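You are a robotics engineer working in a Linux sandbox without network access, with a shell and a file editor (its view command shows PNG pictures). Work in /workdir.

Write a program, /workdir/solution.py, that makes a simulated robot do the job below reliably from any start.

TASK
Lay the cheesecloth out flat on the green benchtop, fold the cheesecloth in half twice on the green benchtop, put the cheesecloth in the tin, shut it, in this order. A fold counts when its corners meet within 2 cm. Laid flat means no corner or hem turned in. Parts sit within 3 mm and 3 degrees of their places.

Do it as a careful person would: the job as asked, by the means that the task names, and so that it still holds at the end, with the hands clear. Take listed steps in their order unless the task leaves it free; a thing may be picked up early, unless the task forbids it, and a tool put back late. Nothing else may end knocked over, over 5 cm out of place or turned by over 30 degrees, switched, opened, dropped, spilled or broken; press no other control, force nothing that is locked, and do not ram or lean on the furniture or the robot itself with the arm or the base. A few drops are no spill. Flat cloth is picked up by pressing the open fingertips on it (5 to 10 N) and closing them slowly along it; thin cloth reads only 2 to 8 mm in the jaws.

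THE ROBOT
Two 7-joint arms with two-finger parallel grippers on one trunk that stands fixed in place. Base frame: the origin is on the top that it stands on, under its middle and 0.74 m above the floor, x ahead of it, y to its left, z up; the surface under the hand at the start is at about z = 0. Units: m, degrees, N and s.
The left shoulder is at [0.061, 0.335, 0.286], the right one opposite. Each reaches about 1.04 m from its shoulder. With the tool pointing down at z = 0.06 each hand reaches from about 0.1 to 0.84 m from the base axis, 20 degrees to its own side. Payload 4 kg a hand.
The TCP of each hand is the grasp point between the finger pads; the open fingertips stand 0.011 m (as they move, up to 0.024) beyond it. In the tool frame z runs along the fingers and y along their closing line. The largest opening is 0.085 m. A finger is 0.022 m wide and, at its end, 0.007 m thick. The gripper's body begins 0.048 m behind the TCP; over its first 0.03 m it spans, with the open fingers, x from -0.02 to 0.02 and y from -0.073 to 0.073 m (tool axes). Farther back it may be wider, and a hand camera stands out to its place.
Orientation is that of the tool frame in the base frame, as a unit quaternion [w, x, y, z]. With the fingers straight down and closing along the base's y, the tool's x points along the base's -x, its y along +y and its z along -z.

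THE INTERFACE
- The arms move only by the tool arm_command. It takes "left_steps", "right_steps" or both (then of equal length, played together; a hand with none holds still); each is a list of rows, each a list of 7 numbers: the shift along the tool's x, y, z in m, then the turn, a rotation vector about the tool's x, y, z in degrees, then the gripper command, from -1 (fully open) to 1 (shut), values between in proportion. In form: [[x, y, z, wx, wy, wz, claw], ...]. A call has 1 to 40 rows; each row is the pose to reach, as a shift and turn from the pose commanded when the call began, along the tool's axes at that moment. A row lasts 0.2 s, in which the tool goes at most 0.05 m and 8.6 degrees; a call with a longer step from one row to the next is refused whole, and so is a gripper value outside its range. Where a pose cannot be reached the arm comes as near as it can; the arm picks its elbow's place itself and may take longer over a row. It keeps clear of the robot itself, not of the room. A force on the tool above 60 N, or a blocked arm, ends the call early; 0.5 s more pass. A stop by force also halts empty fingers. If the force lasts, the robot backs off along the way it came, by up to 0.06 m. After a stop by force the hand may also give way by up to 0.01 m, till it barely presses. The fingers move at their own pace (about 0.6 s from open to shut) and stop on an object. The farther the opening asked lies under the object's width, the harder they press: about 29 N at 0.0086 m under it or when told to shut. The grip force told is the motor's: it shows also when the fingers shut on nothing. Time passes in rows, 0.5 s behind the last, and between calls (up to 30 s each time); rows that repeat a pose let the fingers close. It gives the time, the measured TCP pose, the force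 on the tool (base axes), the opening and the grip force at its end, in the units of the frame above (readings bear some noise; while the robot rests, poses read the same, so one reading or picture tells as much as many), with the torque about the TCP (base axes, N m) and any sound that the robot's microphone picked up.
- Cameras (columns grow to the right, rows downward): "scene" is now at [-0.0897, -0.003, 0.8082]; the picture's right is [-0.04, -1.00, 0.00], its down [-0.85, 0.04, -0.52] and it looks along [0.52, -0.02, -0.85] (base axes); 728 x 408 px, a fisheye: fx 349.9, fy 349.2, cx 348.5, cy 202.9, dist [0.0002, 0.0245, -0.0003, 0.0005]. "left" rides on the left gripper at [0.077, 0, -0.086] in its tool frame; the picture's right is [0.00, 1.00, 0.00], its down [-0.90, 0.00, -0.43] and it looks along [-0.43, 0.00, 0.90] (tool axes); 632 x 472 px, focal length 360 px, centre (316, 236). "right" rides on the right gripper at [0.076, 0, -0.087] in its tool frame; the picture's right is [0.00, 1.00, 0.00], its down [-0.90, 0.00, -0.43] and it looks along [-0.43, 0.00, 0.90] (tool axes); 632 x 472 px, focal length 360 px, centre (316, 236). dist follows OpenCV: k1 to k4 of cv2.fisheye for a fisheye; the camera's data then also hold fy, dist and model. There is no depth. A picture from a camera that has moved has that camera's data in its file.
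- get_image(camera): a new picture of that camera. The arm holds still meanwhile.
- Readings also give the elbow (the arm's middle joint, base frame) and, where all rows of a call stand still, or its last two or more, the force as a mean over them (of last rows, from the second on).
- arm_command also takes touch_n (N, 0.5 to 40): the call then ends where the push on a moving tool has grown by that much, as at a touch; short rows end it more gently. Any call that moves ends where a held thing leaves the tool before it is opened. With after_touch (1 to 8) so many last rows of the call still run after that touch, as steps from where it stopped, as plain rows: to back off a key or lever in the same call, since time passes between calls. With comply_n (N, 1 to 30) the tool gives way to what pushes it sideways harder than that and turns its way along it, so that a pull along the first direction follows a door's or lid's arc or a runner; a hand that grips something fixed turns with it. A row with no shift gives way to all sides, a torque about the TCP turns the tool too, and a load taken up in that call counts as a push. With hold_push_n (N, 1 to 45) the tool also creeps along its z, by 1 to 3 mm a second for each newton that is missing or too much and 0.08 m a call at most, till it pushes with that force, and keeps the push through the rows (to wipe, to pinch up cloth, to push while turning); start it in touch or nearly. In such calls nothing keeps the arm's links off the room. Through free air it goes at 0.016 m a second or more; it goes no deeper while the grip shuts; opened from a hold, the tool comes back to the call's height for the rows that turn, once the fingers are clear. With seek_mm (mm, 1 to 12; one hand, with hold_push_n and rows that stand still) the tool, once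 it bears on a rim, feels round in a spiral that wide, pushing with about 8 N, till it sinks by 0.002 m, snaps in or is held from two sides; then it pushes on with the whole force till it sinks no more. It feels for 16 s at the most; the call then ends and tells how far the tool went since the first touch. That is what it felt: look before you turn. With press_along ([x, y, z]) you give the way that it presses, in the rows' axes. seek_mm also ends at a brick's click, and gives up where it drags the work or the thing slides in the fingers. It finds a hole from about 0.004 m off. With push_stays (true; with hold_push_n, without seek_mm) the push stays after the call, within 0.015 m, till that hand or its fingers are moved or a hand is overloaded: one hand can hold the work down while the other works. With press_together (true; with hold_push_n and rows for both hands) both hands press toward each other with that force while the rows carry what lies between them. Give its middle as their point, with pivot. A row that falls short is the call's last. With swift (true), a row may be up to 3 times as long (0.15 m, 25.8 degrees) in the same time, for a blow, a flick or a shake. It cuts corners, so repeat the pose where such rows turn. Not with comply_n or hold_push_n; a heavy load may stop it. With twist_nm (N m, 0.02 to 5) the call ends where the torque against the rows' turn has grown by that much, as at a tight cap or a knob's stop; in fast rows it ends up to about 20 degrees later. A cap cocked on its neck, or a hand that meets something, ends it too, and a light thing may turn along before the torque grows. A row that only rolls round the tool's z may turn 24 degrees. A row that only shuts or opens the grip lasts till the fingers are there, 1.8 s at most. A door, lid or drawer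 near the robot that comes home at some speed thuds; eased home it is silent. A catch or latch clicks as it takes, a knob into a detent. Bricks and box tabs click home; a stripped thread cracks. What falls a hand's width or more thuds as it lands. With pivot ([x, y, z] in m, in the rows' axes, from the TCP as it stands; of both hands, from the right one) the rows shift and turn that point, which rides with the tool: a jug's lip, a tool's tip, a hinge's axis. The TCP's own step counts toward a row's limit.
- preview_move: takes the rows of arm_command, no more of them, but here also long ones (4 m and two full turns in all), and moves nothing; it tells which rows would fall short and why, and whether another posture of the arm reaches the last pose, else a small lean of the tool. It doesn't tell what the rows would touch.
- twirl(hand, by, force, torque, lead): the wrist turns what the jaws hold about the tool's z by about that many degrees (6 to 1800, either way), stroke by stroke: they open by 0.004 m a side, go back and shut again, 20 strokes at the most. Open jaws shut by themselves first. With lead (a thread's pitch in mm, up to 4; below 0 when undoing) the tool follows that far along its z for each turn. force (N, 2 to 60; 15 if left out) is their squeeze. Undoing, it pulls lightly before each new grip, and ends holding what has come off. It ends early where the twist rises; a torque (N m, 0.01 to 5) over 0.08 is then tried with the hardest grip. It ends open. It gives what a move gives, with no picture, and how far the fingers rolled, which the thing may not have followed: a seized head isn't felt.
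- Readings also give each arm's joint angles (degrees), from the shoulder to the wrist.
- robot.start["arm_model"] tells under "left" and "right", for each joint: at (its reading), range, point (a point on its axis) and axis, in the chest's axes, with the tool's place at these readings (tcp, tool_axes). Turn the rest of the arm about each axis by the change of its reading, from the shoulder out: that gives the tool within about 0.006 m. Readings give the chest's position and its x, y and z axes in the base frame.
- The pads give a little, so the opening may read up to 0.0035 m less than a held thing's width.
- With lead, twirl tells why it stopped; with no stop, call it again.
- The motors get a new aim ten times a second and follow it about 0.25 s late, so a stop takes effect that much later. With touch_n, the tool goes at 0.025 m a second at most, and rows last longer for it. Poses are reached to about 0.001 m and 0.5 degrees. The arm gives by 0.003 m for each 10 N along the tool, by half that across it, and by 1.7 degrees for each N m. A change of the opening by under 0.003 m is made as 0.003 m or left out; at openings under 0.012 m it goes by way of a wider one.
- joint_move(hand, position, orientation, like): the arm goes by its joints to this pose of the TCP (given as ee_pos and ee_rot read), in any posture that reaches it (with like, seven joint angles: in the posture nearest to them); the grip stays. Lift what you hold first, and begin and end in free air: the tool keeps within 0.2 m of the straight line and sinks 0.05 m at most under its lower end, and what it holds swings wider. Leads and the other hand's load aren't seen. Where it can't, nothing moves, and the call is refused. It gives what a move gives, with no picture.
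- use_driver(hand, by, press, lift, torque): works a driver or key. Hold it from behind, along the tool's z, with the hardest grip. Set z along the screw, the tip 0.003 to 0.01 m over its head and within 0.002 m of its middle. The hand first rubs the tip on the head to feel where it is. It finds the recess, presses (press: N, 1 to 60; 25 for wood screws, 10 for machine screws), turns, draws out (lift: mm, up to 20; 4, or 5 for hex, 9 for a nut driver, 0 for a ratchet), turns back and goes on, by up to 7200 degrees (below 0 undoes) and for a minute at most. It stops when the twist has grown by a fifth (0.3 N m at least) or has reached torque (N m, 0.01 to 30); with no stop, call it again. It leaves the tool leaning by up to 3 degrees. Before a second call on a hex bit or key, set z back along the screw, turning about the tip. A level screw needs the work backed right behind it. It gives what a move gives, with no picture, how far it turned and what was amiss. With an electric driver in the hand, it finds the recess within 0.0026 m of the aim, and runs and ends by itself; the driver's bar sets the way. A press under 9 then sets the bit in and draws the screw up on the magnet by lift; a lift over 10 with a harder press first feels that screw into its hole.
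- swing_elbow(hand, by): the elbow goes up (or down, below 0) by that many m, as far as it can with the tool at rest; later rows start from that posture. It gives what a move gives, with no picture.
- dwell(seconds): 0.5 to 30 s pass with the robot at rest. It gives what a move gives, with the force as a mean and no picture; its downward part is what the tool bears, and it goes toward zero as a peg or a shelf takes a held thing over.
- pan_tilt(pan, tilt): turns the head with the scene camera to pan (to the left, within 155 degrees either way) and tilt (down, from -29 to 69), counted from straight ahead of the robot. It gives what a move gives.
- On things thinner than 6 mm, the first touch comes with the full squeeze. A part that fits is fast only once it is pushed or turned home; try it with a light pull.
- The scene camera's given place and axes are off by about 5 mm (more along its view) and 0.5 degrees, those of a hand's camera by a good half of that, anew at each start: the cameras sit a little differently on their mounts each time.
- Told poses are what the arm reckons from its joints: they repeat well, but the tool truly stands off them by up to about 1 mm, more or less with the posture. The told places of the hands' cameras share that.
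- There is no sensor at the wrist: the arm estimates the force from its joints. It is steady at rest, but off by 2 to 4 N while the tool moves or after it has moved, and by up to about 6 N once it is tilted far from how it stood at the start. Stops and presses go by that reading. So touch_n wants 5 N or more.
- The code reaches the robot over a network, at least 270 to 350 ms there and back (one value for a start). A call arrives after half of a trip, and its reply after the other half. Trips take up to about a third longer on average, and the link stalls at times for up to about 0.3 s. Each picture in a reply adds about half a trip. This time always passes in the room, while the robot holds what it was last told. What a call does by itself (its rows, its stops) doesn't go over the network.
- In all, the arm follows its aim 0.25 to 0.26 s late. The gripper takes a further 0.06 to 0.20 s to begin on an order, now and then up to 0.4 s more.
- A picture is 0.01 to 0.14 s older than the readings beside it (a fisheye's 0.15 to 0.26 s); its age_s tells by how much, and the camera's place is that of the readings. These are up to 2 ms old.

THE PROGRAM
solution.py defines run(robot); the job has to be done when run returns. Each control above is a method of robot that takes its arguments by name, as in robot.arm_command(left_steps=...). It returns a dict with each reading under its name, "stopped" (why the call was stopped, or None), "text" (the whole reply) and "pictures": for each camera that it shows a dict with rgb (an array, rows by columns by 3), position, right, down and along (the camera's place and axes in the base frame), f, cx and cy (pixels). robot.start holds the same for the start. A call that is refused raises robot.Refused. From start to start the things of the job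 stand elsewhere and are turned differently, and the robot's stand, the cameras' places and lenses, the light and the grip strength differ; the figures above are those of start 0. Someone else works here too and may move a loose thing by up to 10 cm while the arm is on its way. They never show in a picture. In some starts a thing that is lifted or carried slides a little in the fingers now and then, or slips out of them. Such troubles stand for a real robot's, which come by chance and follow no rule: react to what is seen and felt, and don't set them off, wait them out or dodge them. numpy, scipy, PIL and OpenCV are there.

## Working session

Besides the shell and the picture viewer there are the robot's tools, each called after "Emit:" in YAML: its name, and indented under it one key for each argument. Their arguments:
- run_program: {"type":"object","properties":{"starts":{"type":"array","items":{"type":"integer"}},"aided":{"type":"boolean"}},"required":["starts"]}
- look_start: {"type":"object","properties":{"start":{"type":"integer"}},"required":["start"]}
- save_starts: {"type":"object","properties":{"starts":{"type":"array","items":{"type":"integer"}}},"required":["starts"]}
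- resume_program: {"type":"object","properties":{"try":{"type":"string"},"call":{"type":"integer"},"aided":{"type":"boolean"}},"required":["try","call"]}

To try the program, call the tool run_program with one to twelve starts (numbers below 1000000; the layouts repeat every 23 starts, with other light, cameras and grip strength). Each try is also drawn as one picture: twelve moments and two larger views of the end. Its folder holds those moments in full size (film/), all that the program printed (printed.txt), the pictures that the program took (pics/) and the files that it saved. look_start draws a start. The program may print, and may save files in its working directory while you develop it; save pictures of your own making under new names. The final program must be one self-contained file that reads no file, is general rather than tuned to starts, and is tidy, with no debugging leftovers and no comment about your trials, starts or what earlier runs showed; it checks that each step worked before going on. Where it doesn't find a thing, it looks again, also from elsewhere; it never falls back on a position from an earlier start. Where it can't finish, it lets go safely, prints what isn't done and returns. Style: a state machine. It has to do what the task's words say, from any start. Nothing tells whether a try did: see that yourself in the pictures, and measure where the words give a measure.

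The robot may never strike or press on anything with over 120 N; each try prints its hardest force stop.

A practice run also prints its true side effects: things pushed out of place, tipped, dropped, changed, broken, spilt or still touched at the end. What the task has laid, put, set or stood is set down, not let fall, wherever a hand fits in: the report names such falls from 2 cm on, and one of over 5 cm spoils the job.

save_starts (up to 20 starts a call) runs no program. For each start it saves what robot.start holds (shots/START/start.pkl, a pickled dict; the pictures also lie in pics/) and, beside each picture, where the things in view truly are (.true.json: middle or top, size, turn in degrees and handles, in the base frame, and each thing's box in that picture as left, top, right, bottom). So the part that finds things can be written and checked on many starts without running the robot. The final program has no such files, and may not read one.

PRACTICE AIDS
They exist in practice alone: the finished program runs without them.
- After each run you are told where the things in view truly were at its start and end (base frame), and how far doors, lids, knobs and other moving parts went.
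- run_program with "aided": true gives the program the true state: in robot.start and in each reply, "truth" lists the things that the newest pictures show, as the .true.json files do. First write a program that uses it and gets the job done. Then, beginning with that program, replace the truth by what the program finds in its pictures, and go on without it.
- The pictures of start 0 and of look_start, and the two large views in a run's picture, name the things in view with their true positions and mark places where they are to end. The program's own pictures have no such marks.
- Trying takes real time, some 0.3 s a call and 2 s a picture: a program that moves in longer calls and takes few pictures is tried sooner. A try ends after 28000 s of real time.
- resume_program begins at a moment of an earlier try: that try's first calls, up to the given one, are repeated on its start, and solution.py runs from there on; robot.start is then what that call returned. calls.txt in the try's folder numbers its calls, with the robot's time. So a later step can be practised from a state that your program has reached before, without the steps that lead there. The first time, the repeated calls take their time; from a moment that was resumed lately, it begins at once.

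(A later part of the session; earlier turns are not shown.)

```bash
cd /workdir; python3 dev/kk.py 096
```

```text
322: sv s F1 D1K22/16 D26K49/49 i s <spread: empty> s <spread: empty> s2 F1 D29K22/16 D0K19/19 i D0K11/2 D0K19/19 F2[2.8] D0K7/1 F2[4.4] s <spread: empty> s <spread: empty> s <spread: empty> s <spread: empty> s5 F1 D7K19/10 D0K6/4 F2[3.2] D2K16/7 F2[6.8] D37K48/33 U s2 <enough> t=1066.4 real=2358
324: sv <make_room: the fingers met something at the knob> sv s3 F1 D1K16/16 D0K9/2 F2[6.4] D7K18/18 pat(18/18,18/18) pat(18/18,18/18) ST[4.8] dK56/53 uK46/46 OUT s4 F1 D0K6/4 D0K15/11 F2[6.8] D21K19/18 U s2 i i s i i s F1 D0K12/5 D0K10/9 <enough> t=1062.8 real=2306
325: sv s2 <spread: slip> s <spread: the left hand fell short of its pose> s <spread: empty> s2 F1 D10K12/10 <check_strip: the left arm found no way to its pose> D10K12/10 <check_strip: the left arm found no way to its pose> D9K12/10 D0K3/2 i D10K12/10 <check_strip: the left arm found no way to its pose> D10K12/10 <check_strip: the left arm found no way to its pose> D10K12/10 <check_strip: the left arm found no way to its pose> D9K12/10 <check_strip: the left arm found no way to its pose> D10K12/10 <check_strip: the left arm found no way to its pose> D10K12/10 D0K3/2 F2[4.1] D0K7/2 F2[4.1] s3 i s2 <spread: slip> s i i s <enough> t=1152.7 real=2405
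326: sv s5 i s i F1 D0K2/1 D0K5/5 F2[6.9] D4K10/7 pat(11/6,10/7) pat(8/8,9/7) ST[4.8] dK18/10 uK9/5 bl bl shut FIN <> t=617.0 real=1321
327: sv <make_room: the knob is not between the fingers> sv s4 i F1 D0K3/3 D0K7/7 F2[3.2] D0K10/10 F2[3.2] s3 F1 D0K3/3 D10K13/13 i D0K3/3 D10K12/12 F2[8.4] D32K16/14 U s2 i i s3 F1 D0K15/5 D18K32/31 i D1K15/5 D15K27/21 i D0K15/5 D15K27/21 s <enough> t=1114.1 real=2383
328: sv s3 F1 D6K10/6 D1K4/4 F2[3.9] D0K4/4 F2[8.1] U s5 i i s2 i i s F1 D0K2/2 D0K11/7 F2[2.9] D0K1/1 F2[4.4] s3 <enough> t=1029.1 real=2438
329: sv s8 <spread: empty> s <spread: slip> s11 <enough> t=904.8 real=2302
330: sv <make_room: the knob is not between the fingers> sv s2 F1 s <spread: empty> s <spread: empty> s2 <spread: empty> s2 F1 D1K4/0 D0K7/7 F2[5.9] D9K17/13 > D9K17/13 pat(16/14,16/13) pat(14/14,17/14) ST[3.8] dK44/28 uK31/25 bl shut FIN <> t=692.4 real=1456
332: sv s2 F1 D16K18/17 D0K10/10 i D12K16/13 D0K10/10 F2[6.7] D12K20/14 > D11K19/15 pat(15/14,18/14) pat(14/14,17/15) ST[16.5] <stow: slip> D6K22/19 pat(17/16,18/16) pat(15/14,17/15) ST[4.1] dK26/10 uK24/24 OUT s2 <spread: slip> s <spread: slip> s4 <spread: slip> s4 <enough> t=1024.9 real=2388
333: sv s2 F1 D0K3/2 D0K13/13 F2[6.3] D15K22/16 pat(20/15,22/16) pat(13/13,20/15) ST[4.0] dK41/8 uK28/5 bl bl shut <shut: the knob is not between the fingers> bl shut FIN <> t=401.6 real=769
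335: sv s2 F1 D18K24/16 D0K14/14 i D2K13/5 D0K13/13 > D4K14/6 D0K13/13 F2[6.1] D2K15/13 pat(15/14,16/14) pat(15/15,16/15) ST[8.3] dK54/50 uK86/85 OUT s5 <spread: empty> s5 F1 D0K23/17 D6K10/10 F2[3.2] D0K34/32 F2[2.9] s <spread: empty> s <spread: empty> <enough> t=1046.6 real=2396
336: sv s2 F1 D9K10/10 D0K1/1 i D9K11/11 D0K2/1 F2[3.1] D6K10/10 > D9K11/11 F2[2.7] s3 F1 D0K5/2 D4K4/4 F2[2.3] D6K3/0 F2[4.3] s3 F1 D2K4/4 D0K5/2 F2[3.5] D4K9/9 F2[2.7] s3 i F1 <enough> t=1001.2 real=2368
```

```bash
cd /workdir; ls; ls src dev; wc -l src/*.py; cat dev/variant.py; cat dev/build.sh
```

```text
__pycache__
dev
pics
runs
shots
solution.py
src
start0
dev:
9_dev.py
a.sh
a6.py
act.py
all.py
build.sh
cam.py
close.py
crop.py
e1.py
e10.py
e11.py
e12.py
e13.py
e14.py
e15.py
e2.py
e3.py
e4.py
e5.py
e6.py
e7.py
e8.py
e9.py
edge.py
f1.py
f2.py
fd.py
g1.py
g2.py
k.py
kk.py
lab.py
lab2.py
lays.py
ld.py
miss.py
mont.py
off.py
peeks.py
pick.py
pics.py
pk.py
pz.py
r.sh
s.sh
seq.py
spr.py
st.py
sum.py
t1.py
t2.py
t3.py
t4.py
t5.py
t6.py
top.py
tr.py
variant.py
variant_087.py
vs.py
w.py
x1.py
xlib.py
ylib.py

src:
1_base.py
2_see.py
3_plan.py
4_job.py
  441 src/1_base.py
  514 src/2_see.py
  407 src/3_plan.py
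  549 src/4_job.py
 1911 total
stop_at(real=2300)
_k = claim("v096")
def after_pinch(job, r, pinches):
    (hand, pinch), *more = pinches.items()
    if pinch.grip is CORNERS:
        keep_view(job.eyes.view(hand), "sp", corner=pinch.anchor - CORNERS.bite * direction(pinch.inward), inward=direction(pinch.inward), opening=job.arms.opening(hand)); say("  NOTE pinched", SPY.n, _K(), cloth_truth())
wrap_method(Job, "pinch", after=after_pinch)
def pat(job):
    outward = unit(sum(job.folds)); corner = max(job.corners, key=lambda q: q @ outward); arms = job.arms
    cost, hand, pose = min(((c, h, p) for h in HANDS for c, p in [easiest(h, Pose(corner - 0.035 * outward, 0.0, heading(outward) + 90, 0.014), 180)]), key=lambda o: o[0])
    if cost > 0.9 or not clear_of_boxes(pose, job.eyes): return
    job.approach({hand: pose.shifted(-0.02 * outward)}); k0 = _K()
    for back in (0.02, -0.003):
        p = pose.shifted(-back * outward)
        arms.move({hand: p.but(z=0.025)}, Leg({hand: p.but(z=0.006)}, 0.01, rows=3), Leg({hand: p.but(z=0.006)}, rows=2)); k1 = _K()
        arms.move({hand: p.but(z=0.03)}, Leg({hand: p.but(z=0.03)}, rows=2)); say("  NOTE pat", k0, k1, _K())
_stow = Job.stow
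def stow(job):
    if plan_stowing(job.corners, sum(job.folds), job.eyes)[0] < math.inf: pat(job)
    return _stow(job)
Job.stow = stow
wrap_method(Job, "unpinch", after=lambda job, r, *a: say("  NOTE unpinched", _K()), before=lambda job, *a: say("  NOTE down", _K()))
#!/bin/bash
cd /workdir; if [ "$1" = final ]; then cat src/[1-4]_*.py > solution.py; else cat src/[1-4]_*.py dev/9_dev.py > solution.py; fi; python3 -m py_compile solution.py && wc -l solution.py
```

```bash
cd /workdir; cat src/1_base.py
```

```text
"""Lay the cheesecloth flat, fold it in half twice, put it in the tin and shut the tin.

The job is a state machine (class Job). Every state looks, acts, looks again and names the
next state from what it saw. Lengths are in metres and angles in degrees, in the base frame.
"""
import itertools
import math
import re
from collections import Counter
from contextlib import suppress
from dataclasses import dataclass, replace

import cv2
import numpy as np
from scipy.optimize import least_squares
from scipy.spatial.transform import Rotation

# The things
CLOTH = 0.35
TIN, TIN_RIM, TIN_FLOOR = 0.244, 0.045, 0.004
LID, LID_PLATE, LID_PLUG = 0.248, 0.011, 0.008
KNOB = 0.036

# The robot
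HANDS = ("left", "right")
SIDE = {"left": 1.0, "right": -1.0}
SHOULDER = {hand: np.array([0.06, 0.33 * SIDE[hand], 0.286]) for hand in HANDS}
UPPER_ARM, FOREARM, HAND_LENGTH = 0.421, 0.314, 0.333
FINGERTIP = 0.024
WIDE = 0.085
CAMERA_MOUNT = np.array([0.077, 0.0, -0.086])
CAMERA_LEAN = 12.5
FINGER_ROW = 0.595
# Balls that cover a hand (tool axes, from the fingertips) and the fixed posts: x, y, z, radius
HAND_BALLS = np.array([[0, 0.04, -0.08, 0.03], [0, -0.04, -0.08, 0.03], [0, 0, -0.14, 0.045],
                       [0.08, 0, -0.115, 0.03], [0, 0, -0.23, 0.05], [0, 0, -0.33, 0.055]])
POST_BALLS = np.array([[-0.11 * z, 0, z, 0.06] for z in np.arange(0, 0.7, 0.04)]
                      + [[*SHOULDER[hand][:2], z, 0.055] for hand in HANDS for z in np.arange(0, 0.33, 0.04)])


class Setback(Exception):
    """A step did not go as planned; the job looks again and carries on."""


class Lost(Setback):
    """A thing is not where it was last seen."""


class Stuck(Exception):
    """The job cannot be finished."""


# ---------------------------------------------------------------- plane geometry

def length(v):
    return float(np.linalg.norm(v))


def unit(v):
    return np.asarray(v, float) / (length(v) + 1e-12)


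def heading(v):
    return math.degrees(math.atan2(v[1], v[0]))


def direction(angle):
    return np.array([math.cos(math.radians(angle)), math.sin(math.radians(angle))])


def leftward(v):
    return np.array([-v[1], v[0]])


def wrap(angle, period=360.0):
    return (angle + period / 2) % period - period / 2


def ramp(value, good, bad):
    """0 at or beyond the good value, 1 at the bad one, and more past it."""
    return max(0.0, (value - good) / (bad - good))


def square(centre, yaw, size):
    return np.array([centre + direction(yaw + 45 + 90 * k) * size / math.sqrt(2) for k in range(4)])


def sides(polygon):
    return zip(polygon, np.roll(polygon, -1, axis=0))


def depth_inside(polygon, points):
    """How far the points lie inside a convex anticlockwise polygon; below 0 outside it."""
    return np.min([(np.asarray(points) - a) @ leftward(unit(b - a)) for a, b in sides(polygon)], axis=0)


def clearance(first, second):
    """The gap between two convex anticlockwise polygons; below 0 where they overlap."""
    return max(-((other - a) @ leftward(unit(b - a))).max()
               for one, other in ((first, second), (second, first)) for a, b in sides(one))


def anticlockwise(polygon):
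    polygon = np.asarray(polygon, float)
    return polygon if cv2.contourArea(polygon.astype(np.float32), True) > 0 else polygon[::-1]


def bounding_rectangle(points):
    return anticlockwise(cv2.boxPoints(cv2.minAreaRect((np.asarray(points) * 1000).astype(np.float32))) / 1000)


@dataclass
class Box:
    """The tin or the lid: a square, with the height and the slope of its top."""
    centre: np.ndarray
    yaw: float
    size: float
    z: float
    slope: tuple = (0.0, 0.0)

    def outline(self, margin=0.0):
        return square(self.centre, self.yaw, self.size + 2 * margin)

    def tilt(self):
        return math.degrees(math.atan(length(self.slope)))


# ---------------------------------------------------------------- poses and reach

@dataclass
class Pose:
    """Where the shut fingertips are, how the hand is turned, and how wide it is open.

    The fingers close across yaw and the camera looks toward it. The wrist leans toward
    the lean vector, by its length in degrees.
    """
    xy: np.ndarray
    z: float
    yaw: float
    gap: float
    lean: tuple = (0.0, 0.0)

    def but(self, **changes):
        return replace(self, **changes)

    def shifted(self, by, **changes):
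        return replace(self, xy=self.xy + by, **changes)

    def axes(self):
        cos, sin = direction(self.yaw)
        tip_over = cv2.Rodrigues(np.radians([-self.lean[1], self.lean[0], 0.0]))[0]
        return tip_over @ np.array([[-cos, -sin, 0], [-sin, cos, 0], [0, 0, -1]])

    def tip(self):
        return np.array([*self.xy, self.z])

    def tcp(self):
        return self.tip() - FINGERTIP * self.axes()[:, 2]

    def wrist(self):
        return self.tip() - HAND_LENGTH * self.axes()[:, 2]

    def balls(self):
        return np.column_stack([self.tip() + HAND_BALLS[:, :3] @ self.axes().T, HAND_BALLS[:, 3]])


def retreat(gap):
    """How far the fingertips draw back as they open."""
    return 0.013 * (gap / WIDE) ** 2.3


def between(start, end, share, pivot=None):
    """The pose at that share of the way: on a line, or on an arc round the pivot."""
    def mix(a, b):
        return np.asarray(a, float) * (1 - share) + np.asarray(b, float) * share
    xy = mix(start.xy, end.xy)
    if pivot is not None:
        a, b = start.xy - pivot, end.xy - pivot
        xy = pivot + mix(length(a), length(b)) * direction(mix(heading(a), heading(b)))
    return Pose(xy, float(mix(start.z, end.z)), float(mix(start.yaw, end.yaw)), end.gap, mix(start.lean, end.lean))


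def easiest_yaw(hand, xy):
    """The yaw that puts the last joint in the middle of its range."""
    return heading(xy - SHOULDER[hand][:2]) - 180


def yaw_choices(hand, xy, yaw, period):
    """All yaws within the last joint's range that equal this one up to the period."""
    middle = easiest_yaw(hand, xy)
    first = middle - 170 + (yaw - middle + 170) % period
    return list(np.arange(first, middle + 170, period))


def elbow_of(hand, wrist):
    """Where the elbow is when it stands as high as it can."""
    reach = wrist - SHOULDER[hand]
    span, radius = length(reach), length(reach[:2])
    cos = (UPPER_ARM ** 2 + span ** 2 - FOREARM ** 2) / (2 * UPPER_ARM * span)
    pitch = math.atan2(reach[2], radius) + math.acos(max(-1.0, min(1.0, cos)))
    return SHOULDER[hand] + UPPER_ARM * np.array([*(unit(reach[:2]) * math.cos(pitch)), math.sin(pitch)])


def angle_between(first, second):
    return math.degrees(math.acos(np.clip(unit(first) @ unit(second), -1, 1)))


def plain_posture(hand, pose):
    """The joint angles for a pose with the elbow up and the arm in one upright plane."""
    wrist = pose.wrist()
    elbow, out = elbow_of(hand, wrist), unit(wrist[:2] - SHOULDER[hand][:2])
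    upper = elbow - SHOULDER[hand]
    return [-SIDE[hand] * heading(out), heading((upper[2], upper[:2] @ out)), 0.0, angle_between(upper, wrist - elbow),
            0.0, angle_between(wrist - elbow, pose.tip() - wrist), SIDE[hand] * float(easiest_yaw(hand, wrist[:2]) - pose.yaw)]


def limb_balls(*joints):
    return np.array([[*point, 0.05] for a, b in zip(joints, joints[1:]) for point in np.linspace(a, b, 10)])


def ball_gap(first, second):
    apart = np.linalg.norm(first[:, None, :3] - second[None, :, :3], axis=2)
    return float((apart - first[:, None, 3] - second[None, :, 3]).min())


def strain(hand, pose):
    """How hard a pose is for the arm: 0 is easy, and over 1 is out of reach."""
    wrist = pose.wrist()
    reach = wrist - SHOULDER[hand]
    bend = angle_between(wrist - elbow_of(hand, wrist), pose.tip() - wrist)
    roll = abs(pose.yaw - easiest_yaw(hand, wrist[:2]))
    return max(ramp(length(reach), 0.275, 0.25), ramp(length(reach), 0.68, 0.725), ramp(length(reach[:2]), 0.22, 0.12),
               ramp(bend, 104, 115), ramp(roll, 135, 166), ramp(ball_gap(pose.balls(), POST_BALLS), 0.055, 0.02))


def arm_balls(hand, pose):
    return np.vstack([pose.balls(), limb_balls(SHOULDER[hand], elbow_of(hand, pose.wrist()), pose.wrist())])


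def crowding(first, second):
    """How near the balls of two arms come to each other: 0 is well apart, and over 1 too near."""
    return ramp(ball_gap(first, second), 0.08, 0.035)


def total(costs):
    """The cost of several demands together; without end where one of them cannot be met."""
    return sum(cost ** 2 for cost in costs) if max(costs) < 1 else math.inf


def eased(hand, pose, level_fingers=True):
    """The pose, leaned as far as helps the arm, and its cost. Level fingers keep equal height."""
    best = strain(hand, pose), pose
    way = direction(pose.yaw) if level_fingers else unit(pose.xy - SHOULDER[hand][:2])
    for angle in (5, -5, 10, -10, 15, -15, 20, -20):
        if best[0] <= abs(angle) * 0.015:
            break
        leaned = pose.but(lean=np.add(pose.lean, way * angle))
        cost = strain(hand, leaned) + abs(angle) * 0.015
        if cost < best[0]:
            best = cost, leaned
    return best


def eased_together(poses, stiffness):
    """The poses of one hand or both, leaned with level fingers as far as helps the arms, and the cost of it all.

    The stiffness is the cost of a degree of lean.
    """
    choices = []
    for hand, pose in poses.items():
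        leaned = [(angle, pose.but(lean=np.add(pose.lean, direction(pose.yaw) * angle))) for angle in range(-24, 25, 6)]
        rated = [(strain(hand, each) + abs(angle) * stiffness, each) for angle, each in leaned]
        choices.append([(cost, arm_balls(hand, each), each) for cost, each in rated if cost < 1])
    options = []
    for choice in itertools.product(*choices):
        costs, balls, leaned = zip(*choice)
        options.append((total([*costs, *(crowding(*pair) for pair in itertools.combinations(balls, 2))]), dict(zip(poses, leaned))))
    return min(options, key=lambda option: option[0], default=(math.inf, poses))


def easiest(hand, pose, period, level_fingers=True):
    """The eased pose with the best of the yaws that equal this one up to the period, and its cost."""
    return min((eased(hand, pose.but(yaw=yaw), level_fingers) for yaw in yaw_choices(hand, pose.xy, pose.yaw, period)),
               key=lambda option: option[0])


def viewpoint(hand, target, height, yaw=0.0, period=30.0):
    """The easiest pose from which the hand's camera looks straight down on the target, and its cost."""
    options = []
    for choice, lower in itertools.product(yaw_choices(hand, target, yaw, period), (0.0, 0.05, 0.1) if height > 0.3 else (0.0,)):
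        pose = Pose(np.zeros(2), 0.0, choice, WIDE, direction(choice) * CAMERA_LEAN)
        camera = pose.tcp() + pose.axes() @ CAMERA_MOUNT
        pose = pose.but(xy=target - camera[:2], z=height - lower - camera[2])
        options.append((strain(hand, pose) + 6 * lower + abs(choice - easiest_yaw(hand, target)) / 1000, pose))
    return min(options, key=lambda option: option[0])


def rest_pose(hand, swing=25):
    """Out of the way: swung to its own side by that angle."""
    xy = SHOULDER[hand][:2] + 0.38 * direction(swing * SIDE[hand])
    return Pose(xy, 0.22, easiest_yaw(hand, xy) - 0.6 * swing * SIDE[hand], WIDE)


# ---------------------------------------------------------------- motion

@dataclass
class Leg:
    """One stretch of a move: where the hands go, how far a row takes them, and its fewest rows."""
    poses: dict
    step: float = 0.04
    rows: int = 1
    arc: bool = False


class Arms:
    """Moves the hands and keeps their newest readings."""

    def __init__(self, robot):
        self.robot = robot
        self.gap = {hand: WIDE for hand in HANDS}
        self.take(robot.start)

    def take(self, reading):
        self.reading = reading
        self.pose = {hand: self.measured(hand) for hand in HANDS}

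    def frame(self, hand):
        w, x, y, z = self.reading[hand + "_ee_rot"]
        return np.array(self.reading[hand + "_ee_pos"]), Rotation.from_quat([x, y, z, w]).as_matrix()

    def measured(self, hand):
        tcp, axes = self.frame(hand)
        tip = tcp + FINGERTIP * axes[:, 2]
        lean = unit(-axes[:2, 2]) * math.degrees(math.acos(min(1.0, -axes[2, 2])))
        upright = cv2.Rodrigues(np.radians([lean[1], -lean[0], 0.0]))[0] @ axes
        expected = easiest_yaw(hand, tip[:2]) - SIDE[hand] * self.reading[hand + "_joint angles"][6]
        yaw = expected + wrap(heading(-upright[:2, 0]) - expected)
        return Pose(tip[:2], tip[2], yaw, self.gap[hand], lean)

    def opening(self, hand):
        return self.reading[hand + "_opening"]

    def balls(self, hand):
        pose = self.pose[hand]
        return np.vstack([pose.balls(), limb_balls(SHOULDER[hand], self.reading[hand + "_elbow"], pose.wrist())])

    def all(self, hands=HANDS, **changes):
        return {hand: self.pose[hand].but(**changes) for hand in hands}

    def send(self, path, **options):
        """Play up to 40 rows of poses in one call; returns why it stopped, if it did."""
        steps = {}
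        for hand in path[0]:
            tcp, axes = self.frame(hand)
            steps[hand + "_steps"] = [
                [*map(float, axes.T @ (row[hand].tcp() - tcp)),
                 *map(float, Rotation.from_matrix(axes.T @ row[hand].axes()).as_rotvec(degrees=True)),
                 1 - 2 * min(row[hand].gap, WIDE) / WIDE] for row in path]
        reading = self.robot.arm_command(**steps, **options)
        last = re.search(r"row (\d+)", reading["stopped"] or "")
        done = min(int(last.group(1)), len(path)) if last else len(path)
        self.gap.update({hand: pose.gap for hand, pose in path[done - 1].items()})
        self.take(reading)
        return done, reading["stopped"]

    def rows(self, legs):
        """The legs cut into rows, each with the number of its leg."""
        now = {hand: self.pose[hand] for leg in legs for hand in leg.poses}
        path = []
        for number, leg in enumerate(legs):
            goal = {**now, **leg.poses}
            pivot = {hand: SHOULDER[hand][:2] if leg.arc else None for hand in now}
            count = leg.rows
            for hand in leg.poses:
                way = [between(now[hand], goal[hand], k / 6, pivot[hand]).tcp() for k in range(7)]
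                turn = abs(goal[hand].yaw - now[hand].yaw) + length(np.subtract(goal[hand].lean, now[hand].lean))
                far = 6 * np.linalg.norm(np.diff(way, axis=0), axis=1).max()
                count = max(count, math.ceil(far / leg.step - 0.05), math.ceil(turn / 8))
            path += [(number, {hand: between(now[hand], goal[hand], k / count, pivot[hand]) for hand in now})
                     for k in range(1, count + 1)]
            now = goal
        return path

    def move(self, *legs, touch=None, watch=False, within=0.02):
        """Follow the legs. Returns False where a touch, or with watch a lost load, ended it early."""
        legs = [leg if isinstance(leg, Leg) else Leg(leg) for leg in legs]
        goal = {hand: pose for leg in legs for hand, pose in leg.poses.items()}
        path, hitches = self.rows(legs), 0
        while path:
            done, stopped = self.send([row for _, row in path[:40]], **({"touch_n": touch} if touch else {}))
            lost = bool(stopped) and "left the tool" in stopped
            if stopped and (watch if lost else touch):
                return False
            hitches += bool(stopped)
            if hitches > 3 or (stopped and not lost):
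                raise Setback("a move was stopped: " + stopped)
            number, row = path[done - 1]
            path = path[done:]
            if stopped or (path and any(length(row[hand].tip() - self.pose[hand].tip()) > 0.004 for hand in row)):
                hitches += not stopped
                legs = legs[path[0][0] if path else number:]
                path = self.rows(legs)
        for hand, pose in goal.items():
            if not self.reached(hand, pose, within):
                raise Setback(f"the {hand} hand fell short of its pose")
        return True

    def reached(self, hand, pose, within=0.02):
        return length(pose.tip() - self.pose[hand].tip()) < within and abs(pose.yaw - self.pose[hand].yaw) < 10

    def twisted(self, hand):
        """Whether the arm has strayed from its plain posture, where joints run into their stops."""
        plain = plain_posture(hand, self.pose[hand])
        return abs(self.reading[hand + "_joint angles"][0] - plain[0]) > 30

    def go_by_joints(self, hand, pose):
        x, y, z, w = map(float, Rotation.from_matrix(pose.axes()).as_quat())
        self.take(self.robot.joint_move(hand=hand, position=list(map(float, pose.tcp())), orientation=[w, x, y, z],
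                                        like=plain_posture(hand, pose)))

    def travel(self, poses, height=0.13):
        """Go up, across and down to these poses. An arm that is twisted or held up goes by its joints."""
        up = {hand: self.pose[hand].but(z=max(self.pose[hand].z, height)) for hand in poses}
        over = {hand: pose.but(z=max(pose.z, height)) for hand, pose in poses.items()}
        direct = {hand: pose for hand, pose in over.items() if not self.twisted(hand)}
        if not all(self.reached(hand, pose, 0.005) for hand, pose in over.items()):
            with suppress(Setback):
                self.move(up, Leg({**up, **direct}, step=0.045, arc=True))
        for hand in list(poses) * 2:
            if self.twisted(hand) or not self.reached(hand, over[hand]):
                with suppress(self.robot.Refused):
                    self.go_by_joints(hand, over[hand])
        for hand, pose in over.items():
            if not self.reached(hand, pose, 0.05):
                raise Setback(f"the {hand} arm found no way to its pose")
        if any(pose.z < height or pose.gap != self.gap[hand] for hand, pose in poses.items()):
            self.move(Leg(poses, rows=2), within=0.05)

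    def lift(self, hands, by):
        """Straight up; this also takes the give of a press out of the arms."""
        self.move({hand: self.pose[hand].but(z=self.pose[hand].z + by) for hand in hands}, within=1.0)
```

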